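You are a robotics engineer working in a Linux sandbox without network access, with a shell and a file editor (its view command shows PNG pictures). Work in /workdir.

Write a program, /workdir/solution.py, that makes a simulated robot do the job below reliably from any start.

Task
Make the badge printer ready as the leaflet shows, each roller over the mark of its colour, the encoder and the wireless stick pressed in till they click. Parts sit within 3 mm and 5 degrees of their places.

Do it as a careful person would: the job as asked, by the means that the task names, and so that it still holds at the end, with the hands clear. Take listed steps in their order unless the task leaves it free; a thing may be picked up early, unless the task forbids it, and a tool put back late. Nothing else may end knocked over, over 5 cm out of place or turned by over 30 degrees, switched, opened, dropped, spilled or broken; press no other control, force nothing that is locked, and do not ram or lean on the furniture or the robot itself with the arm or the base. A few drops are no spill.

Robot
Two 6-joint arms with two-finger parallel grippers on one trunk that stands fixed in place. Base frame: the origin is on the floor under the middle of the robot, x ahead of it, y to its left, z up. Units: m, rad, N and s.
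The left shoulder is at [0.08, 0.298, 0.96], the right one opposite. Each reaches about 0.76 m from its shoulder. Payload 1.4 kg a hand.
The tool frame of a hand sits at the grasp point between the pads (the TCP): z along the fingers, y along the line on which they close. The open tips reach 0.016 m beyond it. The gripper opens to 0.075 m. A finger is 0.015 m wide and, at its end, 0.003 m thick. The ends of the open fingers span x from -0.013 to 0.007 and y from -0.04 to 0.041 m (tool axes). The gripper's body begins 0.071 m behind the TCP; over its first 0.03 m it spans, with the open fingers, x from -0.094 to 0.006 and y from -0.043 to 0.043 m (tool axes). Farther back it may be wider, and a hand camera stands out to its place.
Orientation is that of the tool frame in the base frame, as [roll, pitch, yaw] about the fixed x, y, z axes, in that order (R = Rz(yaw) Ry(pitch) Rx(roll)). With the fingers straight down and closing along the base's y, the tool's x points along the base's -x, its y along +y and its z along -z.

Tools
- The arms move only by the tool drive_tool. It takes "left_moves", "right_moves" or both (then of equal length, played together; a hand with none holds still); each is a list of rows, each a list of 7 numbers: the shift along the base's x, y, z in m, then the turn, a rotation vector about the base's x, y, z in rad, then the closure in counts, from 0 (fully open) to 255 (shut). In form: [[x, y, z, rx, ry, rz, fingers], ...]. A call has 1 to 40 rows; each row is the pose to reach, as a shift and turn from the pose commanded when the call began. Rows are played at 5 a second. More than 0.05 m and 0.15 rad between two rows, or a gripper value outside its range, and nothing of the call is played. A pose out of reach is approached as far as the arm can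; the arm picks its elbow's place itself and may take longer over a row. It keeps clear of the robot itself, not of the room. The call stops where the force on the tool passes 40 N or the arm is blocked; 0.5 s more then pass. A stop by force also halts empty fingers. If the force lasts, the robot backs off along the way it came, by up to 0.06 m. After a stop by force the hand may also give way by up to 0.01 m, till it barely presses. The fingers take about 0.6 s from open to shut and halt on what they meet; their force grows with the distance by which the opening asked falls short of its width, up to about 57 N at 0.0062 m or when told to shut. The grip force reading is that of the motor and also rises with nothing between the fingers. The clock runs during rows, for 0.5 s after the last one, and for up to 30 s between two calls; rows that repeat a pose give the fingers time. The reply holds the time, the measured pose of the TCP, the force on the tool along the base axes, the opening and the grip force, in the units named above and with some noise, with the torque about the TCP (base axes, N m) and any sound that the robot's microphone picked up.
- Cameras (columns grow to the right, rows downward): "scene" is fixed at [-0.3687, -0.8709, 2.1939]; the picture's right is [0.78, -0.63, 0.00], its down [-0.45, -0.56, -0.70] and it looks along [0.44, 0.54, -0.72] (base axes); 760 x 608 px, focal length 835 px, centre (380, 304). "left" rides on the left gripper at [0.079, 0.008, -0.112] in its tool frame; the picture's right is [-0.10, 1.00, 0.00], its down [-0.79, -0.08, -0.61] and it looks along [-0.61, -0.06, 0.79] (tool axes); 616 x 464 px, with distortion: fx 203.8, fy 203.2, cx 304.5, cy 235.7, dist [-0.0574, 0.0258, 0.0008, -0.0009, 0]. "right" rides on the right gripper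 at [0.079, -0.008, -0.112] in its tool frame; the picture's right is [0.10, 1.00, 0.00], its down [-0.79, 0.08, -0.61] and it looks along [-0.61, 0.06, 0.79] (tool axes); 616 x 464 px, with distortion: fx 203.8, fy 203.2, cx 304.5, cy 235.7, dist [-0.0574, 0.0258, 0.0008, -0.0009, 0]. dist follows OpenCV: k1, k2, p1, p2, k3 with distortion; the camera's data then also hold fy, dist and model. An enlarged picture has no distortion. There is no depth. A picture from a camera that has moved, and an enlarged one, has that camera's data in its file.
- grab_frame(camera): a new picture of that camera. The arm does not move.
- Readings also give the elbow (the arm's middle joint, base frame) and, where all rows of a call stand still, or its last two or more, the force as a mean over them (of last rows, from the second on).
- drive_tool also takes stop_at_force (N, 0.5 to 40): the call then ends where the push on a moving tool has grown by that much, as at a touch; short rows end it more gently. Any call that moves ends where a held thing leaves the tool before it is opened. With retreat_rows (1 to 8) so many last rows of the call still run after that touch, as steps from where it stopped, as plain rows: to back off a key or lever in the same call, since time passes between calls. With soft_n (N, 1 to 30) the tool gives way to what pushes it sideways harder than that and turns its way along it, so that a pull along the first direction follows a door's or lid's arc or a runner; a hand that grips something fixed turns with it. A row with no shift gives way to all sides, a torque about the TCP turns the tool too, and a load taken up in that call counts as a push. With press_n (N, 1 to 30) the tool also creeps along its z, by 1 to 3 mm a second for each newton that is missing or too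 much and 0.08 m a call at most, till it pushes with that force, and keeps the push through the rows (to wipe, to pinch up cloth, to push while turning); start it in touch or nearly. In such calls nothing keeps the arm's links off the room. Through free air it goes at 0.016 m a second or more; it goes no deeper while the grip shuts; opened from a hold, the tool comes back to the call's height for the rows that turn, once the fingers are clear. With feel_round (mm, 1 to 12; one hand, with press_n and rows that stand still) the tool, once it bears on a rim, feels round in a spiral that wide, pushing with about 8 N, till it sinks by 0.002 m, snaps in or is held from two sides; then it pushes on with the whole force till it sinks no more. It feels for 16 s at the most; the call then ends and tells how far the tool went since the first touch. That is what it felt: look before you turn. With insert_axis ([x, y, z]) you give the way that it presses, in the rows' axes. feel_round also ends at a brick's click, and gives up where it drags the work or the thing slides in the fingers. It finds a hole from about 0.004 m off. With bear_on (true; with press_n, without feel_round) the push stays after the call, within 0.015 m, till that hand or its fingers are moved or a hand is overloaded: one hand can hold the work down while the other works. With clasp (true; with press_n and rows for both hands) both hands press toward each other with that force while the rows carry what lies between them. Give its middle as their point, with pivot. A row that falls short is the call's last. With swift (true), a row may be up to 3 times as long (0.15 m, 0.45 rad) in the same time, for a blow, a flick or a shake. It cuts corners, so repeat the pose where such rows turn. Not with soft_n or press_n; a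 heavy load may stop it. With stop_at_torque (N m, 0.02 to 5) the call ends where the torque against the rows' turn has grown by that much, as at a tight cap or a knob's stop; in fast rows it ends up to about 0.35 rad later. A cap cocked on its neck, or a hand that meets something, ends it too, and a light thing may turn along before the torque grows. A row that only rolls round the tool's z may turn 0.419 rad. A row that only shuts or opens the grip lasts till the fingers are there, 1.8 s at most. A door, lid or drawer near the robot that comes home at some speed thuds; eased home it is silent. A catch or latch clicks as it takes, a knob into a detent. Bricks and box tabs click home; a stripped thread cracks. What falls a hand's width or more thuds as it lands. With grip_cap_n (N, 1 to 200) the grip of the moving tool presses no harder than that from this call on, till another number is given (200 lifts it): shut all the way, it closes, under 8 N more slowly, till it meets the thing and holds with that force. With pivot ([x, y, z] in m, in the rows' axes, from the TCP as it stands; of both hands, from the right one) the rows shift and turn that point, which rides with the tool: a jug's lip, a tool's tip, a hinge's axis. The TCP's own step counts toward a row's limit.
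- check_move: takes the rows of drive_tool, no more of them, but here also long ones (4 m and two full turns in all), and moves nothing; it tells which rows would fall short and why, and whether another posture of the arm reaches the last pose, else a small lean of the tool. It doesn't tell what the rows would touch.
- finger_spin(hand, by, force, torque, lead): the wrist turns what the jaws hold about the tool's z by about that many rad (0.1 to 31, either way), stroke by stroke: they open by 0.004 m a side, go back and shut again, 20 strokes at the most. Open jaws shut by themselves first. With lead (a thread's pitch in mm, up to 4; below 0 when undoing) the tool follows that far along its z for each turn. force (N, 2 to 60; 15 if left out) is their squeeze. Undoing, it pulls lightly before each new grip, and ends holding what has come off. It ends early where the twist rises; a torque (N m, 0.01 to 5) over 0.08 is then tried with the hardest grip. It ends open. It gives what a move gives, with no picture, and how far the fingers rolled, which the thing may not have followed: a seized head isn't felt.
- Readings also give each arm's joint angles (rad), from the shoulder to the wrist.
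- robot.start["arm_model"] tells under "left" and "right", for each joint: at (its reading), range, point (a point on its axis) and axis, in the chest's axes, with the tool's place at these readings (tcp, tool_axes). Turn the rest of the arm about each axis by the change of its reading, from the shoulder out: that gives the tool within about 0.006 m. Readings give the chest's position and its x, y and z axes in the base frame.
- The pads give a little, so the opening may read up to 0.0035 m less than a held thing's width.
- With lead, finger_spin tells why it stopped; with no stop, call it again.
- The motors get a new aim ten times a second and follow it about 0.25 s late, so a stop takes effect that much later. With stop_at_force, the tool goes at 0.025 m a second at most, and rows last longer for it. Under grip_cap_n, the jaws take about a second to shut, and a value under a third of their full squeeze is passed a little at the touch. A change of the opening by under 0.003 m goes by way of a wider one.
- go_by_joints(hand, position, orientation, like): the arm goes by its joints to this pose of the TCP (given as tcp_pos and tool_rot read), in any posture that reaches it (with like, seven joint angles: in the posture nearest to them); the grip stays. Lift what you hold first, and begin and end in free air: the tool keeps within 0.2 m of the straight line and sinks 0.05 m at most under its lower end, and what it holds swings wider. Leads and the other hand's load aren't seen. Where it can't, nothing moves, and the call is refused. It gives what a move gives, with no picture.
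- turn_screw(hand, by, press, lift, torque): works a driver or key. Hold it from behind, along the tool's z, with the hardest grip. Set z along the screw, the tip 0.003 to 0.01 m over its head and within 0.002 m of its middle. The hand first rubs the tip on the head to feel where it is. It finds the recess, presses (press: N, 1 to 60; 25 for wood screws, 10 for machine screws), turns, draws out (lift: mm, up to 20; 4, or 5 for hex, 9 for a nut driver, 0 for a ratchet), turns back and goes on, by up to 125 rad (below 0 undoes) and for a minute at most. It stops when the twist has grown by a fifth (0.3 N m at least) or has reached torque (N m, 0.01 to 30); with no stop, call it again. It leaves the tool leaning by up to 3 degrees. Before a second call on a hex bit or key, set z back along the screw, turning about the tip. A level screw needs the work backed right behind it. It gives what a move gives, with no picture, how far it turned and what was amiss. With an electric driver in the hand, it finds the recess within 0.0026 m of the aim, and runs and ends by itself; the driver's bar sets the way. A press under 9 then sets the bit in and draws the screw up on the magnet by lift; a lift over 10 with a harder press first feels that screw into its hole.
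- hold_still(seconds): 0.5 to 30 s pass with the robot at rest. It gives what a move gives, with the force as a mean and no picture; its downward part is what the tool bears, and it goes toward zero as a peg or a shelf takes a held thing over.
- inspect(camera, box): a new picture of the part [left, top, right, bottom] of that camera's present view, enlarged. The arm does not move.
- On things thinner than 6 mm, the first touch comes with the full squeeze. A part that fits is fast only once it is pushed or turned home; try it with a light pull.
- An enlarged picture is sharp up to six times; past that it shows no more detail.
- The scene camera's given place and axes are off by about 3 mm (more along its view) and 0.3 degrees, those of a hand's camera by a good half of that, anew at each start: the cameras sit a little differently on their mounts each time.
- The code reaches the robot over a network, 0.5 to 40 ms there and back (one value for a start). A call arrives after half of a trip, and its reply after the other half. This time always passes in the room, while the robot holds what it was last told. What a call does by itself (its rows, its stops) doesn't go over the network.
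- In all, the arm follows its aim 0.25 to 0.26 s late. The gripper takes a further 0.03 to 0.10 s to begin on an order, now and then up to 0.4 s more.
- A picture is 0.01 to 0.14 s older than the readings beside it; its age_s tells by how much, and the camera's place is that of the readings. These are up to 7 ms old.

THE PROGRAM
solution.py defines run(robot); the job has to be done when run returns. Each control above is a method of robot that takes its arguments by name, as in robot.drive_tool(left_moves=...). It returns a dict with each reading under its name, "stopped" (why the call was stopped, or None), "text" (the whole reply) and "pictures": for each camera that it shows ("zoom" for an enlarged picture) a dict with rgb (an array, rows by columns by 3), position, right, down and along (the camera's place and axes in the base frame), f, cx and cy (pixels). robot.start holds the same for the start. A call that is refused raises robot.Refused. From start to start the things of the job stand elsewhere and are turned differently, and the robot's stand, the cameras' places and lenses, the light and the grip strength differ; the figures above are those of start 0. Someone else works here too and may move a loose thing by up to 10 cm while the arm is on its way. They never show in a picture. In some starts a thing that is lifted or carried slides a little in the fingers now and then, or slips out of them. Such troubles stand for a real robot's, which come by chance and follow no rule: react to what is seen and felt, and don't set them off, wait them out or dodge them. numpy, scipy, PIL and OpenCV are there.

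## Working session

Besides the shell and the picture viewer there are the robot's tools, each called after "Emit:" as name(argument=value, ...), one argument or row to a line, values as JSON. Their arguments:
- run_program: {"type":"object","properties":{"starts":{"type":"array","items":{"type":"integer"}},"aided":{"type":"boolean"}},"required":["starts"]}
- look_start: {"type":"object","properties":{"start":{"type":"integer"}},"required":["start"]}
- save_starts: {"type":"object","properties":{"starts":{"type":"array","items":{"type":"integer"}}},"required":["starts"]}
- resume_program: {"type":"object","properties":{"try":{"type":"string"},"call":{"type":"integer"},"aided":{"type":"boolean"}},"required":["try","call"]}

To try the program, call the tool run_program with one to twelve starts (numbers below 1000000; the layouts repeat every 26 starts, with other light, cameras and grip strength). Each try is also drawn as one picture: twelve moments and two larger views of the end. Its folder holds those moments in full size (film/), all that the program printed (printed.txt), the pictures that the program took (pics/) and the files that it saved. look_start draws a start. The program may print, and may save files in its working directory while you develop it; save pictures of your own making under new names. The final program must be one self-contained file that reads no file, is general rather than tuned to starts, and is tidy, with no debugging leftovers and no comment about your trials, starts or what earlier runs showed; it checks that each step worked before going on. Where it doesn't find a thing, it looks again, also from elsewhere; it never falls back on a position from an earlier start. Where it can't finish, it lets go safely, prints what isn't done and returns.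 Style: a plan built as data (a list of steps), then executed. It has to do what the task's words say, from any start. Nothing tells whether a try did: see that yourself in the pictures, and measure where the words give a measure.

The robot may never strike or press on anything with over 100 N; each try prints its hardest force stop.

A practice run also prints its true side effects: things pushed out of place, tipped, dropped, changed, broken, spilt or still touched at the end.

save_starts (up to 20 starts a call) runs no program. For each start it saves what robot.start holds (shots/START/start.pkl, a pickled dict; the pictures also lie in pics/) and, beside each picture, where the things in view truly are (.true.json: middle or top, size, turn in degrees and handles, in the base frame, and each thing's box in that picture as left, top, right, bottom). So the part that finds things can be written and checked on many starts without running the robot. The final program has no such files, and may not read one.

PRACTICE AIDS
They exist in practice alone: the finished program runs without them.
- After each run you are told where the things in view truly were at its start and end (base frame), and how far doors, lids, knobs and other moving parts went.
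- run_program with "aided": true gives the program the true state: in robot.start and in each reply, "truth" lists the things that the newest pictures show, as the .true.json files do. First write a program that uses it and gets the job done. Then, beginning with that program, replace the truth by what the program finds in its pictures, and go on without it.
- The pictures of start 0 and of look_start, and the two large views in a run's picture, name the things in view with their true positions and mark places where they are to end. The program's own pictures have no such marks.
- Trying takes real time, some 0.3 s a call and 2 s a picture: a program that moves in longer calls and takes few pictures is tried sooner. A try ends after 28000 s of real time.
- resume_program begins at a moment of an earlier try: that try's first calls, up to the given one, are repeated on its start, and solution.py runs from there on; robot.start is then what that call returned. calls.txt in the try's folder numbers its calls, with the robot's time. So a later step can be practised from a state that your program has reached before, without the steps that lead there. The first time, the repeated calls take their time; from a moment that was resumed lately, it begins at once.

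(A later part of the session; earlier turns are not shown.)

```bash
cd /workdir/dev; ls; wc -l src/*; cat src/f_shove.py
```

```text
aided.py
bundle.py
col.py
devlog.py
e1.py
e2.py
e3.py
e4.py
e5.py
ed.py
exp1.py
exp10.py
exp2.py
exp3.py
exp4.py
exp5.py
exp6.py
exp7.py
exp8.py
exp9.py
fake.py
fr.py
h_job_old.py
kin0.py
kin1.py
lay.py
layouts.json
layouts_bak.json
leaflets.json
lib.py
m1.png
m2.png
mk.sh
mkres.sh
models_p.py
models_q.py
mont.py
o1.txt
o2.txt
ov.png
ov.py
ov0.png
ov1.png
ov12.png
ov16.png
ov4.png
ov8.png
ov_012_start2.png
ov_015_start0.png
ov_015_start5.png
ov_015_start9.png
rv.py
sh11.png
sh15.png
sh19.png
sh7.png
sh8.png
sim.py
src
src_bak1
src_bak2
src_bak3
src_bak4
src_bak5
src_bak6
src_bak7
t1.py
t10.py
t11.py
t12.py
t13.py
t14.py
t15.py
t16.py
t17.py
t18.py
t19.py
t2.pkl
t2.py
t20.py
t21.py
t22.pkl
t22.py
t23.py
t24.py
t25.py
t26.py
t27.py
t28.py
t29.py
t3.pkl
t3.py
t30.py
t31.py
t32.py
t33.py
t34.py
t35.py
t36.py
t37.py
t38.py
t39.py
t4.py
t40.py
t41.py
t42.py
t43.py
t44.py
t45.py
t46.py
t47.py
t48.py
t49.py
t5.py
t50.py
t51.py
t52.py
t53.py
t54.py
t55.py
t56.py
t57.py
t58.py
t59.py
t6.py
t60.py
t61.py
t62.py
t63.py
t64.py
t65.py
t66.py
t7.py
t8.py
t9.py
top.py
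tri.py
   261 src/a_geom.py
   119 src/b_arm.py
   216 src/c_vision.py
   195 src/d_things.py
   345 src/e_motion.py
   249 src/f_plan.py
   124 src/f_shove.py
   258 src/g_find.py
   389 src/h_job.py
  2156 total


# ---------------------------------------------------------------- shoving what no grasp reaches

STAND_OFF, TIPPING, EASY, HARD = 0.008, 0.7, 3.5, 12.0
FINGER_EDGES = np.array([(np.interp(z, FINGER[:, 0], FINGER[:, k]), side * np.interp(z, FINGER[:, 0], FINGER[:, 4]), z)
                         for z in range(-30, 17, 2) for k in (1, 2) for side in (1, -1)]) * MM
LEANINGS = np.array([hand_rotation(*np.radians(angles))
                     for angles in product(range(-45, 46, 15), np.arange(0, 71, 2.5), range(-120, 121, 30))])


def can_take(part, pose, grasps, arms, obstacles, bound):
    """Whether a part can be taken at a pose for less than some cost."""
    for arm in arms:
        station = Station(arm, part, grasps, pose, obstacles, True)
        costs = grasps.costs + station.costs
        order = np.argsort(costs)[:np.sum(costs < bound)]
        for chosen in np.split(order, (20, 200)):
            station.examine(chosen)
            if np.any(grasps.costs[chosen] + station.costs[chosen] < bound):
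                return True
    return False


class Shove:
    """A straight stroke of the shut fingers, in a part's axes. Their tips press on its top, or they reach down its side."""

    def __init__(self, part, point, way, depth=0.0):
        self.point, self.way, self.depth = point, way, depth
        self.start = -unit(way) * STAND_OFF if depth else UP * 0.003
        self.poses = [np.eye(4)]
        for _ in range(6):
            step, lever = way @ self.poses[-1][:3, :3] / 6, point * (1, 1, 0) * bool(depth)
            twist = np.cross(lever, step) / (lever @ lever + norm(part.shape.high[:2]) ** 2)
            self.poses.append(self.poses[-1] @ nudge(np.r_[step - np.cross(twist, lever), twist]))
        self.poses = np.array(self.poses)

    @classmethod
    def of(cls, part):
        """Drags that do not tip a part, and pushes where its sides are high enough."""
        def height(point):
            return max(1 - part.shape.cast(point + UP, -UP[None])[0][0], 0)

        half, axes, found = part.shape.high[:2], np.eye(3), []
        for share, way in product((0, 0.4, -0.4), spin(2, np.arange(12) * np.pi / 6)[:, :3, 0]):
            point = axes[half.argmax()] * share * half.max()
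            point = point - 0.4 * TIPPING * height(point) * way
            if height(point) and np.all(np.abs([point, point + TIPPING * height(point) * way])[:, :2] < half - 0.0035):
                found += [cls(part, point + UP * height(point), length * way) for length in (0.03, 0.07)]
        for axis, side, share in product((0, 1), (1, -1), (0, 0.7, -0.7)):
            point = axes[axis] * side * half[axis] + axes[1 - axis] * share * half[1 - axis]
            top = height(point * 0.98)
            if top > 0.015:
                found.append(cls(part, point + UP * 0.008, -side * axes[axis] * min(1.5 * half.max(), 0.04), top - 0.008))
        return found

    def best_tool(self, part, pose, arms, obstacles):
        """The cost, the arm and the pose of its tool, in the part's axes, that suit the stroke best."""
        at, before, way, options = carry(pose, self.point), pose[:3, :3] @ self.start, pose[:3, :3] @ self.way, []
        for arm in arms:
            outward = at - arm.shoulder[:3, 3]
            tools = np.tile(np.eye(4), (len(LEANINGS), 1, 1))
            tools[:, :3, :3] = turn(UP * np.arctan2(outward[1], outward[0])) @ LEANINGS
            points = carry_each(tools, FINGER_EDGES)
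            lowest = points[..., 2].min(1)
            heights = points[..., 2] - lowest[:, None]
            lead = np.where(heights < self.depth, points @ unit(way), -1) if self.depth else -heights
            touching = lead > lead.max(1)[:, None] - MM
            tools[:, :3, 3] = at - np.c_[np.sum(points * touching[..., None], 1)[:, :2] / touching.sum(1)[:, None], lowest]
            costs = np.maximum(*(awkwardness(arm, frame(shift) @ tools, LIFT) for shift in (before, way)))
            forward, level = tools[:, :3, 2] @ unit(way), heights[:, FINGER_EDGES[:, 2] < -0.009].min(1) < 0.006
            costs[forward < -0.3 if self.depth else (forward > 0.2) | level] = np.inf
            shares = np.ones(len(tools))
            for shift, own in ((before, [(part.shape, pose)]), (way + UP * 0.003, []), (way / 2 + UP * 0.003, [])):
                fair = np.isfinite(costs) & (shares > 0.3)
                if fair.any():
                    joints = arm.joints_for(frame(shift) @ tools[fair])
                    shares[fair] = np.minimum(shares[fair], arm.room(joints, 0, obstacles + own))
            costs = np.where(shares > 0.3, costs + 6 * (1 - shares) ** 2, np.inf)
            options.append((costs.min(), arm, inv(pose) @ tools[costs.argmin()]))
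        return min(options, key=lambda option: option[0])


def plan_shove(part, arms, things, ground, later):
    """The first of the fewest shoves that leave a part easy to take among the obstacles of a later time."""
    def strokes(poses, goals):
        turns = np.arcsin(np.minimum(np.abs(np.sum(poses[:, None, :3, 0] * goals[:, :3, 1], -1)), 1))
        return np.hypot(norm(poses[:, None, :3, 3] - goals[:, :3, 3], axis=-1) / 0.04, turns / 0.25).min(1)

    def easy(pose):
        return can_take(part, pose, grasps, arms, later, EASY)

    grasps, shoves, spots = Grasps.of(part), Shove.of(part), free_spots(part, things, ground)
    spots = spots[(spots[:, 2, 2] > 0.9) & (spots[:, 0, 0] > -0.01)]
    goals = np.array(list(islice(filter(easy, spots[np.argsort(strokes(spots, part.pose[None]))[:800]]), 25)))
    if not len(goals) or not shoves or part.pose[2, 2] < 0.99 or part.pose[2, 3] > TABLE + 0.015:
        return None
    obstacles = [(thing.shape, thing.pose) for thing in things if thing is not part]
    paths, queue, steps, seen = np.array([shove.poses for shove in shoves]), [], [], set()

    def branch(pose, cost, first):
        ends = pose @ paths[:, -1]
        shares = freedom(part, (pose @ paths).reshape(-1, 4, 4), things, ground, 0.4).reshape(len(paths), -1)
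        free = shares[:, 2:].min(1) >= max(shares[0, 0] - 0.1, -0.5)
        for k, rest in zip(np.flatnonzero(free), strokes(ends[free], goals)):
            spent = cost + 1 + (0 if shoves[k].depth else 0.5 * part.skids)
            heappush(queue, (spent + 2 * rest, len(steps)))
            steps.append((spent, pose, shoves[k], first))

    branch(part.pose, 0, None)
    for _ in range(3000):
        if not queue:
            break
        cost, pose, shove, first = steps[heappop(queue)[1]]
        end = pose @ shove.poses[-1]
        cell = tuple(np.round(np.r_[end[:2, 3] / 0.015, heading(end) / 0.12]))
        if cell not in seen:
            effort, arm, tool = shove.best_tool(part, pose, arms, obstacles)
            if np.isfinite(effort):
                seen.add(cell)
                if easy(end):
                    return first or (shove, arm, tool)
                branch(end, cost + effort / 5, first or (shove, arm, tool))
    return None
```

```bash
cd /workdir/dev; cat src/h_job.py
```

```text
# ---------------------------------------------------------------- doing the job

def grip_doubt(along, across, pitch, other):
    """The doubt about a part between the pads, in the tool's axes."""
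    return np.diag(np.r_[np.array([along, across, along]) * MM, np.array([other, pitch, other]) * DEG] ** 2)


JUST_GRIPPED, FIRM, SLID = grip_doubt(1.5, 0.8, 2, 1.2), grip_doubt(0.3, 0.2, 0.5, 0.3), grip_doubt(4, 0.8, 7, 1.2)
ASKEW = grip_doubt(7, 1.5, 12, 5)
HOVER, NUDGE, DRAG, ENTRIES, TURNS = 0.006, 5.0, 6.5, 12, 20
SPOTS = np.array(list(product(np.linspace(-4, 4, 21) * MM, repeat=2)))
IN_PLACE = limits(2.8, 2.8, 2.5, 3.5, 3.5)


def caught(misses, catch):
    """The chance that guides catch a part that seems to miss them by some shifts."""
    return 1 / (1 + np.sum((misses / catch) ** 4, -1))


def overlap(part, tool):
    """How far a tool has to rise for its fingertips to be well above a part."""
    return carry(part.pose, part.shape.corners)[:, 2].max() + 0.008 - carry(tool, fingers(0).corners)[:, 2].min()


def edge_on(hold):
    """Whether the pads meet a part's top and bottom, so that only the bare table is a plain enough ground to see it against."""
    return abs(hold[1, 2]) > 0.9


def half_turns(seat, pose):
    return HALF_TURN if np.trace((inv(seat) @ pose)[:2, :2]) < 0 else np.eye(4)


class Job(Bench):
    """Takes the parts to their seats, and makes up for what goes wrong on the way."""

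    # -- looking

    def fit_held(self, arm, view, hold, doubt, method):
        to_part, view.pose = adjoint(inv(hold) @ frame(PAD)), arm.tool @ arm.mount
        return method([view], arm.held.shape, arm.tool @ hold, to_part @ doubt @ to_part.T, self.scene(arm.held) + arm.body())

    def find_hold(self, arm, holds):
        """Finds out how a part has come to lie in the fingers, where that may be far from each of some ways."""
        view = arm.picture_of(np.concatenate([carry(arm.tool @ hold, arm.held.block.corners) for hold in holds]), 30)
        fit = max((self.fit_held(arm, view, hold, ASKEW, align_widely) for hold in holds), key=lambda fit: fit.merit)
        if fit.merit > 0.27:
            arm.hold = inv(arm.tool) @ fit.pose
            arm.correct(0)

    def observe_held(self, arm, view):
        """Measures how a part lies in the fingers; it counts as slid only if that fits clearly better."""
        fits = [self.fit_held(arm, view, arm.hold, doubt, align) for doubt in (arm.hold_doubt, SLID, ASKEW)]
        fit = fits[np.argmax([fit.quality - odds for fit, odds in zip(fits, (0, 0.08, 0.16))])]
        if fit.quality > 0.27:
            arm.hold, arm.hold_doubt = inv(arm.tool) @ fit.pose, FIRM
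            arm.correct(0)
        return fit.quality > 0.27

    def look_at_held(self, arm):
        """Makes sure that a part is still in the hand; where it is too thin to be felt, by sight."""
        seen = self.observe_held(arm, arm.picture_of(carry(arm.held.pose, arm.held.block.corners), 25))
        if arm.gap < 0.5 * arm.grip or (not seen and arm.grip < 4 * MM):
            raise Lost("it slipped out of the fingers")

    def look_at(self, arm, part):
        """Measures where a part is, at first together with its holder; gives the merit of that."""
        thing = self.holder_of(part) or part
        size = np.sqrt(np.diag(self.belief.doubt(arm, thing.pose, thing))[:3].max())
        view = arm.picture_of(np.r_[carry(part.pose, part.block.corners), carry(thing.pose, thing.block.corners)], 14 + 3000 * size)
        merit = self.observe(arm, view, thing)
        if merit and thing is not part:
            self.observe(arm, view, part, widely=False)
        return merit

    def look_for(self, arm, part, least):
        """Makes sure that a part is where it was, unless that is hidden; seen with too little merit, it is sought close by."""
        merit, thing, before = self.look_at(arm, part), self.holder_of(part) or part, part.pose
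        if merit < least and self.in_sight(arm, thing):
            view = arm.picture(WHOLE)
            thing.merit = self.observe(arm, view, thing) + 0.1
            if thing.fell_at is not None or thing.pose[2, 3] < TABLE + 0.02:
                self.search([(arm, view)], thing, FAIR)
            change = offset(before, part.pose @ half_turns(before, part.pose))
            if norm(change[:3]) > 0.015 or norm(change[3:]) > 0.15:
                raise Trouble("it has been moved")
            if not merit:
                raise Lost("it is not where it was")
            part.pose = before @ nudge(change)

    def look_after(self, arm, part, poses):
        """Finds a part near one of some poses on the table."""
        view = arm.picture_of(carry_each(poses, part.block.corners).reshape(-1, 3), 40)
        others = self.scene(part) + arm.body()
        fit = max((align_widely([view], part.shape, pose, self.belief.doubt(arm, pose) + level_doubt(13, 12, pose), others)
                   for pose in poses), key=lambda fit: fit.merit)
        self.put(part, fit.pose, level_doubt(5, 5, fit.pose))
        if self.observe(arm, view, part) < DOUBTFUL:
            raise Lost("it is not where it was left")

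    def look_at_seat(self, arm, part):
        around = part.block.corners + np.sign(part.block.corners - part.block.middle) * (0.03, 0.03, 0)
        view = arm.picture_of(np.r_[carry(part.seat(), around), carry(part.pose, part.block.corners)], 6)
        if arm.held and not edge_on(arm.hold):
            self.observe_held(arm, view)
        self.observe(arm, view, self.printer)
        if part.base is not self.printer:
            self.observe(arm, view, part.base, widely=False)
        return view

    def is_seated(self, arm, part):
        """Looks at a part that has been let go at its seat; where it is hidden or seems amiss, also from higher up."""
        flip, amiss = half_turns(part.seat(), part.pose), 0
        for rise in (0.04, 0.025, 0.025):
            arm.glide(shifted(arm.tool, UP * rise))
            self.put(part, part.seat() @ flip, level_doubt(0.4, 0.4), part.base)
            view = self.look_at_seat(arm, part)
            doubt, others = self.belief.doubt(arm, part.pose, part), self.scene(part) + arm.body()
            near, far = (align([view], part.shape, part.pose, doubt + more, others) for more in (0, spread(5, 6)))
            beside = np.any(np.abs(offset(part.seat() @ flip, far.pose)) > IN_PLACE)
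            if beside and far.merit > max(near.merit + 0.07, 0.25) and not part.click:
                amiss += 1
                if amiss == 2:
                    self.put(part, far.pose, spread(1, 1), part.base)
                    return False
            elif max(near.merit, far.merit) > 0.25:
                self.observe(arm, view, part, widely=False)
                return True
        return True

    # -- handling

    def approach(self, arm, part, tool, opening):
        """Comes down, by sight, to a pose of the tool in a part's axes."""
        for other in self.arms:
            if other is not arm:
                other.fold(self.blocks())
        clear, arm.opening = overlap(part, part.pose @ tool), opening
        arm.travel(shifted(part.pose @ tool, UP * (clear + 0.035)), self.blocks())
        pads, fine = frame(PAD), np.diag(1 / limits(2, 1.2, 1.5, 2, 2))
        self.look_for(arm, part, SURE)
        arm.glide(shifted(part.pose @ tool, UP * clear))
        self.look_for(arm, part, DOUBTFUL)
        arm.settle(shifted(part.pose @ tool, UP * clear) @ pads, pads, fine / 2)
        part.handled = True
        arm.glide(part.pose @ tool)
        arm.settle(part.pose @ tool @ pads, pads, fine)

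    def shove(self, part, shove, arm, tool):
        self.approach(arm, part, frame(shove.start) @ tool, 0)
        start, way = part.pose, part.pose[:3, :3] @ shove.way
        load = 0.0 if shove.depth else DRAG
        part.shoves += 1
        with suppress(Trouble):
            if load:
                arm.drag(start @ tool, -0.5 * load * UP)
            arm.drag(shifted(start @ tool, way), 0.55 * (part.weight + load) * unit(way) - load * UP)
            arm.glide(shifted(arm.tool, start[:3, :3] @ shove.start))
        arm.travel(shifted(arm.tool, UP * 0.06), self.blocks(part))
        self.look_after(arm, part, start @ shove.poses[::3])
        part.skids += not shove.depth and (part.pose - start)[:3, 3] @ way < 0.4 * way @ way

    def pick(self, part, move):
        arm = move.arm
        self.approach(arm, part, move.met, move.gap)
        arm.set_fingers(0)
        if not move.held_width - 0.005 < arm.gap < move.met_width + 0.003:
            part.misses += 1
            raise Lost("the fingers missed it")
        arm.held, arm.grip = part, arm.gap
        arm.hold = arm.first_hold = inv(move.held)
        arm.hold_doubt = JUST_GRIPPED
        for holder in self.holders:
            holder.load.pop(part, None)
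        arm.glide(shifted(arm.tool, UP * LIFT))
        if move.met_width > move.held_width:
            self.find_hold(arm, [inv(move.held), inv(move.met)])

    def line_up(self, arm, part, gate):
        """Brings a part, by sight, to where a turn of the shoulder alone takes it down through a pose."""
        across = 0.4 * part.catch
        sizes = np.r_[across, across, 3 * MM, 1.7 * DEG, 1.7 * DEG, np.clip(across / norm(part.shape.high[:2]), 0.4 * DEG, 2 * DEG)]
        for left in range(4, -1, -1):
            self.look_at_seat(arm, part)
            dip = arm.motions(arm.hold)[:, 1]
            shear = np.eye(6) - np.outer(dip / dip[2] * (1, 1, 0, 1, 1, 1), np.eye(6)[2])
            goal, measure = gate() @ nudge(dip / dip[2] * HOVER), shear / sizes[:, None]
            if not left or norm(measure @ offset(part.pose, goal)) < 1.3:
                return dip
            arm.settle(goal, arm.hold, measure, 3)

    def lower(self, arm, part, goal, beyond):
        """Lowers a part in short steps until it is down or goes no further; tells the height that is left."""
        urge, height = np.zeros(6), part.pose[2, 3] - goal[2, 3]
        while height > 0.0015:
            way, step = goal[:2, 3] - part.pose[:2, 3], min(height + beyond, 0.009)
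            short = arm.follow(arm.line(arm.tool, shifted(arm.tool, np.r_[way, -step])), 0.004, urge=urge)
            before, height = height, part.pose[2, 3] - goal[2, 3]
            if before - height < 0.0012:
                break
            urge += 0.5 * short
        return height

    def press(self, arm, force):
        arm.follow(arm.line(arm.tool, shifted(arm.tool, -UP * 0.002)), 0.008, -UP * force)

    def push_home(self, arm, part, goal, beyond):
        """Takes a part down to a pose, with a push where it catches or has to click; tells whether it got there."""
        if part.click:
            for force in (part.click, 1.4 * part.click):
                self.press(arm, force)
                if "snap" in arm.heard or part.pose[2, 3] - goal[2, 3] > part.guide - 0.002:
                    break
            return "snap" in arm.heard
        height = self.lower(arm, part, goal, beyond)
        while height > 0.0025:
            self.press(arm, NUDGE)
            before, height = height, self.lower(arm, part, goal, beyond)
            if before - height < 0.002:
                break
        self.look_at_seat(arm, part)
        return part.pose[2, 3] - goal[2, 3] < min(0.003, part.guide / 2)

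    def insert(self, arm, part, station):
        """Tries to enter a part into its guides, each time where they are then likeliest to be."""
        attitude = frame(rotation=(inv(part.seat()) @ station.pose)[:3, :3])
        drop = station.drop * (not part.click)
        top = part.guide + abs(attitude[2, 0]) * part.shape.high[0]
        level, spot, odds = top, np.zeros(2), np.exp(-norm(SPOTS, axis=1) / 0.0007)

        def goal(height):
            return part.seat() @ frame((*spot, height)) @ attitude

        arm.heard = ""
        arm.travel(goal(level + 0.025) @ inv(arm.hold), self.blocks(part))
        self.look_at_seat(arm, part)
        for _ in range(ENTRIES):
            arm.glide(goal(level + HOVER) @ inv(arm.hold))
            dip = self.line_up(arm, part, lambda: goal(level))
            depth = part.pose[2, 3] - goal(level - 0.004)[2, 3]
            arm.follow(np.array([arm.joints, arm.joints - np.eye(6)[1] * depth / dip[2]]), 0.004)
            tried = carry(inv(part.seat()), part.pose[:3, 3])[:2]
            if self.push_home(arm, part, goal(drop), 0.002 * (drop == 0)):
                return
            height = part.pose[2, 3] - part.seat()[2, 3]
            level = top if height > part.guide - 0.008 else height
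            odds *= 1 - 0.6 * caught(SPOTS - tried, part.catch)
            spot = SPOTS[np.argmax(caught(SPOTS[:, None] - SPOTS, part.catch) @ odds)]
            arm.glide(shifted(arm.tool, UP * (level + HOVER + 0.004 - height)))
        part.bad_holds.append(arm.hold)
        raise Trouble("it does not go in")

    def release(self, arm, station):
        arm.held = None
        arm.set_fingers(station.gaps[0])
        if station.under[0]:
            arm.glide(arm.tool @ frame((0, 0, -0.022)))

    def seat(self, arm, part, station):
        self.insert(arm, part, station)
        self.release(arm, station)
        if not self.is_seated(arm, part):
            raise Trouble("it does not sit right")
        self.fitted[part] = part.place

    def set_down(self, arm, part, station):
        def resting(height):
            pose = station.tools[0] @ arm.hold
            return shifted(pose, UP * (TABLE + height - carry(pose, part.shape.corners)[:, 2].min()))

        arm.travel(resting(0.025) @ inv(arm.hold), self.blocks(part))
        self.observe(arm, arm.picture(WHOLE), self.printer)
        self.look_at_held(arm)
        arm.glide(resting(0.008) @ inv(arm.hold))
        self.lower(arm, part, resting(0), 0.003)
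        self.release(arm, station)
        self.put(part, station.pose, level_doubt(4, 4, station.pose))
        arm.glide(shifted(arm.tool, UP * max(overlap(part, arm.tool) + 0.005, 0.04)))
        if not self.look_at(arm, part):
            raise Lost("it did not stay where it was put")

    def deliver(self, arm, wanted, to_seat):
        """Leaves a part at its seat, if asked to and the way it is held allows that, or else near a wanted pose."""
        part = arm.held
        self.look_at_held(arm)
        station = plan_release(arm, self.things(), self.ground, wanted, to_seat)
        if station is None:
            raise Stuck("there is no place to put it")
        (self.set_down if station.drop is None else self.seat)(arm, part, station)

    def expose(self, part):
        """Shoves a part that could not be taken when its turn comes, until that is easy; tells whether that is over."""
        later, bound = self.scene_for(part), min(EASY + 0.5 + part.shoves / 2, HARD) if part.shoves else HARD
        if any(can_take(part, part.pose, Grasps.of(part, arms), self.arms, later, bound) for arms in ((), self.arms)):
            return True
        choice = plan_shove(part, self.arms, self.things(), self.ground, later)
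        if choice:
            self.shove(part, *choice)
        return not choice

    def advance(self, part):
        """Does the next thing that brings a part nearer to its seat; tells whether it is there."""
        if self.expose(part):
            move = plan_move(part, self.arms, self.things(), self.ground)
            if move is None:
                raise Stuck("no grasp reaches it")
            self.pick(part, move)
            self.deliver(move.arm, move.target.pose, move.target.drop is not None)
        return part in self.fitted

    def persist(self, part, action):
        """Repeats an action on a part until it is done, and puts things right in between."""
        for _ in range(TURNS):
            holding = [arm for arm in self.arms if arm.held]
            try:
                if holding:
                    self.deliver(holding[0], part.pose, False)
                elif part.pose is None:
                    self.survey()
                elif action(part):
                    return
            except Trouble as trouble:
                print(f"{part.name}: {trouble}")
                if isinstance(trouble, Lost):
                    self.lose(part)
        raise Stuck("too many attempts have failed")

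    def lose(self, part):
        """Frees the fingers and gives up the place of a part; at first its holder's too, which may have been moved."""
        for arm in self.arms:
            arm.held = None
            if arm.opening == 0 and arm.gap > 1 * MM:
                arm.set_fingers(min(arm.gap + 0.01, FULL_GAP))
        holder = self.holder_of(part)
        if holder and part.misses > 1:
            del holder.load[part]
        if part.handled and not self.holder_of(part):
            part.fall()
        self.forget(self.holder_of(part) or part)

    # -- the steps of the plan

    def gather(self):
        for part in self.parts.values():
            self.persist(part, self.expose)

    def fit(self, name):
        self.persist(self.parts[name], self.advance)

    def withdraw(self):
        """Lets go of what is still held, on the table, and takes both hands away."""
        for arm in self.arms:
            with suppress(Trouble, Stuck):
                if arm.held:
                    self.deliver(arm, arm.held.pose, False)
            with suppress(Trouble):
                arm.fold(self.blocks())


PLAN = [
    ("find the printer and its parts", Job.survey),
    ("bring within reach what the finished printer would shut off", Job.gather),
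    ("lay the red feed roller over the red mark", Job.fit, "feed roller"),
    ("lay the blue cleaning roller over the blue mark", Job.fit, "cleaning roller"),
    ("press the encoder in till it clicks", Job.fit, "encoder"),
    ("put the ribbon cassette in", Job.fit, "ribbon cassette"),
    ("put the hood on", Job.fit, "hood"),
    ("stand the hopper in its place", Job.fit, "hopper"),
    ("put the blank cards into the hopper", Job.fit, "card stack"),
    ("lay the weight on the cards", Job.fit, "card weight"),
    ("put the lid on the hopper", Job.fit, "hopper lid"),
    ("stand the catcher in its place", Job.fit, "catcher"),
    ("press the wireless stick in till it clicks", Job.fit, "wireless stick"),
]


def run(robot):
    job = Job(robot)
    for done, (_, action, *arguments) in enumerate(PLAN):
        try:
            action(job, *arguments)
        except (Trouble, Stuck) as trouble:
            print(f"Stopped: {trouble}. Not done: " + "; ".join(words for words, *_ in PLAN[done:]))
            break
    else:
        print("The printer is ready.")
    job.withdraw()
```

```bash
cd /workdir/dev; cat src/a_geom.py src/b_arm.py
```

```text
from contextlib import suppress
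from copy import copy
from functools import lru_cache
from heapq import heappop, heappush
from itertools import islice, product, takewhile

import cv2
import numpy as np
from numpy.linalg import inv, norm

MM = 1e-3
DEG = np.pi / 180
UP = np.array([0.0, 0.0, 1.0])
TABLE = 0.74


# ---------------------------------------------------------------- rigid motions

def turn(vector):
    """Rotation matrix of a rotation vector."""
    return cv2.Rodrigues(np.asarray(vector, float))[0]


def unturn(rotation):
    """Rotation vector of a rotation matrix."""
    m = rotation[:3, :3]
    axis = 0.5 * np.array([m[2, 1] - m[1, 2], m[0, 2] - m[2, 0], m[1, 0] - m[0, 1]])
    sine, cosine = norm(axis), 0.5 * (np.trace(m) - 1)
    if cosine < -0.99:
        return cv2.Rodrigues(np.ascontiguousarray(m))[0].ravel()
    return axis * (np.arctan2(sine, cosine) / sine if sine > 1e-12 else 1.0)


def frame(place=(0, 0, 0), rotation=None):
    pose = np.eye(4)
    pose[:3, 3] = place
    if rotation is not None:
        pose[:3, :3] = rotation
    return pose


def flat(x, y, z, yaw=0.0):
    """Pose of something that stands level."""
    return frame((x, y, z), turn((0, 0, yaw)))


def nudge(step):
    """Pose of a six-vector: a shift, then a rotation vector."""
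    return frame(step[:3], turn(step[3:]))


def offset(a, b):
    """The six-vector that leads from pose a to pose b, in the axes of a."""
    d = inv(a) @ b
    return np.r_[d[:3, 3], unturn(d)]


def adjoint(pose):
    """Carries six-vectors from the axes of a pose to those of its parent."""
    r, (x, y, z) = pose[:3, :3], pose[:3, 3]
    a = np.zeros((6, 6))
    a[:3, :3] = a[3:, 3:] = r
    a[:3, 3:] = np.array([[0, -z, y], [z, 0, -x], [-y, x, 0]]) @ r
    return a


def carry(pose, points):
    return np.asarray(points) @ pose[:3, :3].T + pose[:3, 3]


def carry_each(poses, points):
    return points @ poses[..., :3, :3].swapaxes(-1, -2) + poses[..., None, :3, 3]


def shifted(pose, shift):
    return frame(pose[:3, 3] + shift, pose[:3, :3])


def heading(pose):
    return np.arctan2(pose[1, 0], pose[0, 0])


def unit(v):
    return v / np.maximum(norm(v, axis=-1, keepdims=True), 1e-12)


def spread(mm, degrees):
    """Covariance of a six-vector from standard deviations."""
    return np.diag(np.r_[np.ones(3) * mm * MM, np.ones(3) * degrees * DEG] ** 2)


# ---------------------------------------------------------------- shapes

# Colours relative to the table top; None where the colour is not known.
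PAINTS = {
    "table": (1.0, 1.0, 1.0), "deck": (0.34, 0.34, 0.37), "black": (0.2, 0.2, 0.21),
    "grey": (0.62, 0.64, 0.7), "slate": (0.38, 0.42, 0.48), "beige": (1.2, 1.18, 1.13),
    "white": (1.3, 1.3, 1.3), "teal": (0.24, 0.8, 0.85), "red": (1.08, 0.3, 0.27),
    "blue": (0.3, 0.68, 1.28), "yellow": (1.35, 1.12, 0.3), "gold": (1.0, 0.78, 0.25),
    "orange": (1.3, 0.65, 0.15), "wood": (0.98, 0.72, 0.48), "purple": (0.8, 0.27, 0.65),
    "cyan": (0.2, 0.85, 1.15), "pink": (1.0, 0.2, 0.55), "olive": (0.62, 0.7, 0.56),
    "steel": None,
}
PAINT_NAMES = list(PAINTS)
PAINT_RGB = np.array([c or (np.nan,) * 3 for c in PAINTS.values()])


class Solid:
    """A convex outline (mm) drawn out along one of the axes; it may taper to a second outline."""

    def __init__(self, outline, axis, span, paint, fillet=0.0, smooth=False, taper=None):
        count = len(outline)
        across = [k for k in range(3) if k != axis]
        low, high = np.zeros((2, count, 3))
        low[:, across], high[:, across] = outline, outline if taper is None else taper
        low[:, axis], high[:, axis] = min(span), max(span)
        low, high = low * MM, high * MM
        walls = unit(np.cross(np.roll(low, -1, 0) - low, high - low))
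        walls *= np.sign(np.sum(walls * (low - low.mean(0)), 1))[:, None]
        cap = np.tile(np.eye(3)[axis], (count, 1))
        self.corners = np.r_[low, high]
        self.normals = np.r_[walls, -cap[:1], cap[:1]]
        self.levels = np.sum(self.normals * np.r_[low, low[:1], high[:1]], 1)
        self.paint, self.fillet = PAINT_NAMES.index(paint), fillet * MM
        none = np.zeros((count, 1))
        self.edges = np.r_[np.c_[low, high, walls, np.roll(walls, 1, 0), none + smooth],
                           np.c_[low, np.roll(low, -1, 0), walls, -cap, none],
                           np.c_[high, np.roll(high, -1, 0), walls, cap, none]]

    def moved(self, pose):
        solid, r, e = copy(self), pose[:3, :3].T, self.edges
        solid.corners, solid.normals = carry(pose, self.corners), self.normals @ r
        solid.levels = self.levels + solid.normals @ pose[:3, 3]
        solid.edges = np.c_[carry(pose, e[:, :3]), carry(pose, e[:, 3:6]), e[:, 6:9] @ r, e[:, 9:12] @ r, e[:, 12:]]
        return solid


def span(extent):
    return (-extent, extent) if np.isscalar(extent) else extent


def box(x, y, z, paint, **more):
    """A box; each extent is a half width or a pair of bounds."""
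    (x0, x1), (y0, y1) = span(x), span(y)
    return Solid([(x0, y0), (x1, y0), (x1, y1), (x0, y1)], 2, span(z), paint, **more)


def rod(axis, centre, radius, extent, paint, sides=20):
    angles = (np.arange(sides) + 0.5) * 2 * np.pi / sides
    outline = np.c_[np.cos(angles), np.sin(angles)] * radius * 1.006 + centre
    return Solid(outline, axis, span(extent), paint, smooth=True)


def both(extent):
    return [extent, (-extent[1], -extent[0])]


def lip(inner, width, z, bevel, side, centre=0.0):
    """Outline of a wall that is bevelled on its inner side."""
    points = [(inner, z[0]), (inner + width, z[0]), (inner + width, z[1]),
              (inner + bevel[0], z[1]), (inner, z[1] - bevel[1])]
    return [(centre + side * u, v) for u, v in points]


def rim(x, y, half_x, half_y, width, z, bevel, paint):
    """Four bevelled walls round an opening."""
    along_x = (x - half_x - width, x + half_x + width)
    along_y = (y - half_y - width, y + half_y + width)
    return ([Solid(lip(half_x, width, z, bevel, s, x), 1, along_y, paint) for s in (1, -1)]
            + [Solid(lip(half_y, width, z, bevel, s, y), 0, along_x, paint) for s in (1, -1)])


class Shape:
    """A rigid union of convex solids."""

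    def __init__(self, solids):
        self.solids = solids
        self.normals = np.concatenate([s.normals for s in solids]).astype(np.float32)
        self.levels = np.concatenate([s.levels for s in solids]).astype(np.float32)
        sizes = [len(s.levels) for s in solids]
        self.first = np.cumsum([0] + sizes[:-1])
        self.owner = np.repeat(np.arange(len(solids)), sizes)
        self.paints = np.array([s.paint for s in solids])
        self.corners = np.concatenate([s.corners for s in solids])
        self.low, self.high = self.corners.min(0), self.corners.max(0)
        self.middle = (self.low + self.high) / 2
        self.radius = norm(self.high - self.low) / 2
        pieces = []
        for solid in solids:
            for edge in solid.edges:
                a, b = edge[:3], edge[3:6]
                length = norm(b - a)
                if length < 0.4 * MM + 2 * solid.fillet:
                    continue
                trim = solid.fillet / length
                cuts = np.linspace(trim, 1 - trim, int(length / 0.02) + 2)[:, None]
                ends = a + cuts * (b - a)
                pieces += [np.r_[p, q, edge[6:], solid.fillet] for p, q in zip(ends, ends[1:])]
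        self.edges = np.array(pieces)

    def cast(self, eye, rays):
        """Distance, face normal and paint where unit rays from the eye first meet the shape."""
        distance = np.full(len(rays), np.inf)
        normal, paint = np.zeros((len(rays), 3)), np.zeros(len(rays), int)
        towards = self.middle - eye
        near = np.flatnonzero(towards @ towards - (rays @ towards) ** 2 < self.radius ** 2)
        if len(near):
            slope = self.normals @ rays[near].T.astype(np.float32)
            slope[np.abs(slope) < 1e-9] = 1e-9
            reach = (self.levels - self.normals @ eye).astype(np.float32)[:, None] / slope
            entries = np.where(slope < 0, reach, -np.inf)
            enter = np.maximum.reduceat(entries, self.first)
            leave = np.minimum.reduceat(np.where(slope > 0, reach, np.inf), self.first)
            enter[(enter > leave) | (enter < 0)] = np.inf
            solid, nearest = enter.argmin(0), enter.min(0)
            face = np.where(self.owner[:, None] == solid, entries, -np.inf).argmax(0)
            distance[near], normal[near], paint[near] = nearest, self.normals[face], self.paints[solid]
        return distance, normal, paint

    def gap(self, points):
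        """Lower bound of the distance of points from the shape; negative inside."""
        heights = self.normals @ points.T.astype(np.float32) - self.levels[:, None]
        return np.maximum.reduceat(heights, self.first).min(0)

    def skin(self, point, reach):
        """Points on the surface round a point."""
        found = []
        for solid in self.solids:
            low, high = solid.corners.min(0), solid.corners.max(0)
            marks = [np.linspace(a, b, int((b - a) / 0.002) + 2) for a, b in zip(low, high)]
            points = np.stack(np.meshgrid(*marks), -1).reshape(-1, 3)
            found.append(points[norm(points - point, axis=1) < reach])
        points = np.concatenate(found)
        return points[np.abs(self.gap(points)) < 0.1 * MM].astype(np.float32)


def cast(scene, eye, rays):
    """Like Shape.cast for a list of (shape, pose); a ray that meets nothing shows the table."""
    distance = np.full(len(rays), np.inf)
    normal, paint = np.tile(UP, (len(rays), 1)), np.zeros(len(rays), int)
    for shape, pose in scene:
        r = pose[:3, :3]
        d, n, p = shape.cast((eye - pose[:3, 3]) @ r, rays @ r)
        nearer = d < distance
        distance[nearer], normal[nearer], paint[nearer] = d[nearer], n[nearer] @ r.T, p[nearer]
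    return distance, normal, paint


def room(points, radii, wanted, obstacles):
    """For each set of balls, the least share of its wanted room that a ball has (at most 1)."""
    share = np.minimum((points[..., 2] - TABLE - radii) / wanted, 1.0)
    radii, wanted = np.broadcast_to(radii, share.shape), np.broadcast_to(wanted, share.shape)
    low, high = points.reshape(-1, 3).min(0), points.reshape(-1, 3).max(0)
    for shape, pose in obstacles:
        middle = carry(pose, shape.middle)
        if norm(middle - np.clip(middle, low, high)) < shape.radius + 0.08:
            local = carry(inv(pose), points)
            near = np.all(np.abs(local - shape.middle) < (shape.high - shape.low) / 2 + (radii + wanted)[..., None], -1)
            if near.any():
                share[near] = np.minimum(share[near], (shape.gap(local[near]) - radii[near]) / wanted[near])
    return share.min(-1)


# ---------------------------------------------------------------- the arms

SIDES = {"left": 1, "right": -1}
SHOULDER = np.array([0.06, 0.3, 0.96])
SHOULDER_OFFSET, UPPER_ARM, FOREARM, WRIST = 0.02, 0.264, 0.2523, 0.074
TOOL_OFFSET = np.array([0.044, 0.0, 0.1664])
# Joint angles are counted from the arm that stands straight up, about these axes.
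JOINT_AXES = (2, 1, 1, 1, 0, 2)
JOINT_LOW = np.array([-2.58, -1.536, 0.0, -1.295, -1.536, -2.059])
JOINT_HIGH = np.array([2.58, 2.059, 2.814, 1.776, 1.536, 2.059])
FULL_GAP = 0.075
PAD = np.array([0.5, 0.0, 10.5]) * MM


def spin(axis, angles):
    """Poses turned by some angles about one of the axes."""
    i, j = (axis + 1) % 3, (axis + 2) % 3
    poses = np.tile(np.eye(4), np.shape(angles) + (1, 1))
    poses[..., i, i] = poses[..., j, j] = np.cos(angles)
    poses[..., j, i], poses[..., i, j] = np.sin(angles), -np.sin(angles)
    return poses


def links(side, joints):
    """The frames behind each of the six joints, and that of the tool."""
    steps = (SHOULDER * (1, side, 1), (SHOULDER_OFFSET, 0, 0), (0, 0, UPPER_ARM),
             (0, 0, FOREARM), (0, 0, WRIST), (0, 0, 0))
    pose, frames = np.eye(4), []
    for k, (step, axis) in enumerate(zip(steps, JOINT_AXES)):
        pose = pose @ frame(step) @ spin(axis, joints[..., k])
        frames.append(pose)
    return frames + [pose @ frame(TOOL_OFFSET)]


def twists(frames):
    """The six-vectors by which the joints move the hand, in the axes of the room."""
    return np.array([adjoint(pose)[:, 3 + axis] for pose, axis in zip(frames, JOINT_AXES)]).T


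def postures(side, poses):
    """Joint angles for tool poses; out of reach, the elbow is straight."""
    r, place = poses[..., :3, :3], poses[..., :3, 3]
    wrist = place - r @ TOOL_OFFSET - SHOULDER * (1, side, 1)
    swing = np.arctan2(wrist[..., 1], wrist[..., 0])
    outward = np.stack([np.cos(swing), np.sin(swing), 0 * swing], -1)
    across = np.cross(UP, outward)
    lean = np.sum(r[..., 2] * across, -1)
    link = unit(r[..., 2] - lean[..., None] * across)
    hub = wrist - WRIST * link
    out, height = np.sum(hub * outward, -1) - SHOULDER_OFFSET, hub[..., 2]
    cosine = (out ** 2 + height ** 2 - UPPER_ARM ** 2 - FOREARM ** 2) / (2 * UPPER_ARM * FOREARM)
    bend = np.arccos(np.clip(cosine, -1, 1))
    lift = np.arctan2(out, height) - np.arctan2(FOREARM * np.sin(bend), UPPER_ARM + FOREARM * np.cos(bend))
    pitch = np.arctan2(np.sum(link * outward, -1), link[..., 2]) % (2 * np.pi)
    x0 = np.cross(across, link)
    roll = np.arctan2(np.sum(r[..., 0] * np.cross(r[..., 2], x0), -1), np.sum(r[..., 0] * x0, -1))
    return np.stack([swing, lift, bend, pitch - lift - bend, -np.arcsin(np.clip(lean, -1, 1)), roll], -1)


def strain(joints):
    """The cost of postures near a joint's end or at full stretch; infinite where too near."""
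    room = np.minimum(joints - JOINT_LOW, JOINT_HIGH - joints) / DEG
    least, easy = np.array([5, 5, 18, 5, 5, 5]), np.array([15, 15, 48, 15, 15, 15])
    cost = np.clip((easy - room) / (easy - least), 0, None) ** 2 @ (1, 1, 4, 1, 1, 1)
    return np.where(np.all(room > least, -1), cost, np.inf)


def hand_rotation(yaw, tilt, roll=0.0):
    """The tool's axes, with the fingers leaning toward yaw by tilt; unless it is rolled, the camera looks that way."""
    return turn((0, 0, yaw)) @ turn((0, -tilt, 0)) @ np.diag([-1.0, 1.0, -1.0]) @ turn((0, 0, roll))


def from_angles(angles):
    roll, pitch, yaw = angles
    return turn((0, 0, yaw)) @ turn((0, pitch, 0)) @ turn((roll, 0, 0))


def to_angles(r):
    return [float(np.arctan2(r[2, 1], r[2, 2])), float(-np.arcsin(np.clip(r[2, 0], -1, 1))),
            float(np.arctan2(r[1, 0], r[0, 0]))]


# Cuts through a shut finger, from the root to the tip: z, the bounds in x, the bounds in y (mm).
FINGER = np.array([(-62, -94, 6, 4, 25), (-51, -56, 5.6, 4, 25.2), (-10.5, -29.4, 6.5, 0.9, 7.3), (16, -5.1, 6, 0, 2.9)])
HAND_BODY = Shape([box((-96, 8), 62, (-88, -50), "black"), rod(2, (-44, 0), 30, (-200, -88), "black", 8)])


@lru_cache(maxsize=None)
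def fingers(gap_mm):
    """The outer parts of both fingers at an opening."""
    def cut(row, side):
        _, x0, x1, y0, y1 = row
        return [(x, side * (y + gap_mm / 2)) for x, y in ((x0, y0), (x1, y0), (x1, y1), (x0, y1))]
    shape = Shape([Solid(cut(a, side), 2, (a[0], b[0]), "black", taper=cut(b, side))
                   for a, b in zip(FINGER[1:], FINGER[2:]) for side in (1, -1)])
    heights = shape.edges[:, [2, 5]]
    shape.edges = shape.edges[(np.ptp(heights, axis=1) > 0.1 * MM) | (heights[:, 0] > 0.015)]
    return shape


@lru_cache(maxsize=None)
def hand_balls(gap_mm):
    """Balls that outline the hand: place in the tool's axes, radius, and the room each should have."""
    balls = []
    for z in (16, 13, 10, 7, 4, 1, -2, -5, -8, -11, -19, -28, -39, -51, -57):
        x0, x1, *faces = (np.interp(z, FINGER[:, 0], FINGER[:, k]) for k in range(1, 5))
        for x in np.linspace(x0, x1, 3 + (z < 5) + (z < -15)):
            balls += [(x, side * (y + gap_mm / 2), z, 0, 2.5 + 0.05 * (16 - z)) for y in faces for side in (1, -1)]
    half = max(43, 25 + gap_mm / 2)
    balls += [(x, y, z, 0, 8) for x in np.linspace(-96, 8, 5) for y in np.linspace(-half, half, 5) for z in (-62, -88)]
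    balls += [(x, 0, -121, 7, 8) for x in (10, 35, 60)] + [(86, y, -121, 16, 9) for y in (-9, 9)]
    balls += [(-44, 0, -105, 32, 10), (-44, 0, -135, 32, 10), (-44, 0, -166, 42, 12)]
    return np.array(balls) * MM


WRIST_BALLS = np.array([(-55, 0, 74, 31, 12), (-76, 0, 74, 31, 12), (-70, 0, 50, 31, 12)]) * MM
FOREARM_BALLS = np.array([(0, 0, FOREARM * share, 0.036, 0.015) for share in (0.4, 0.6, 0.8, 1)])
```

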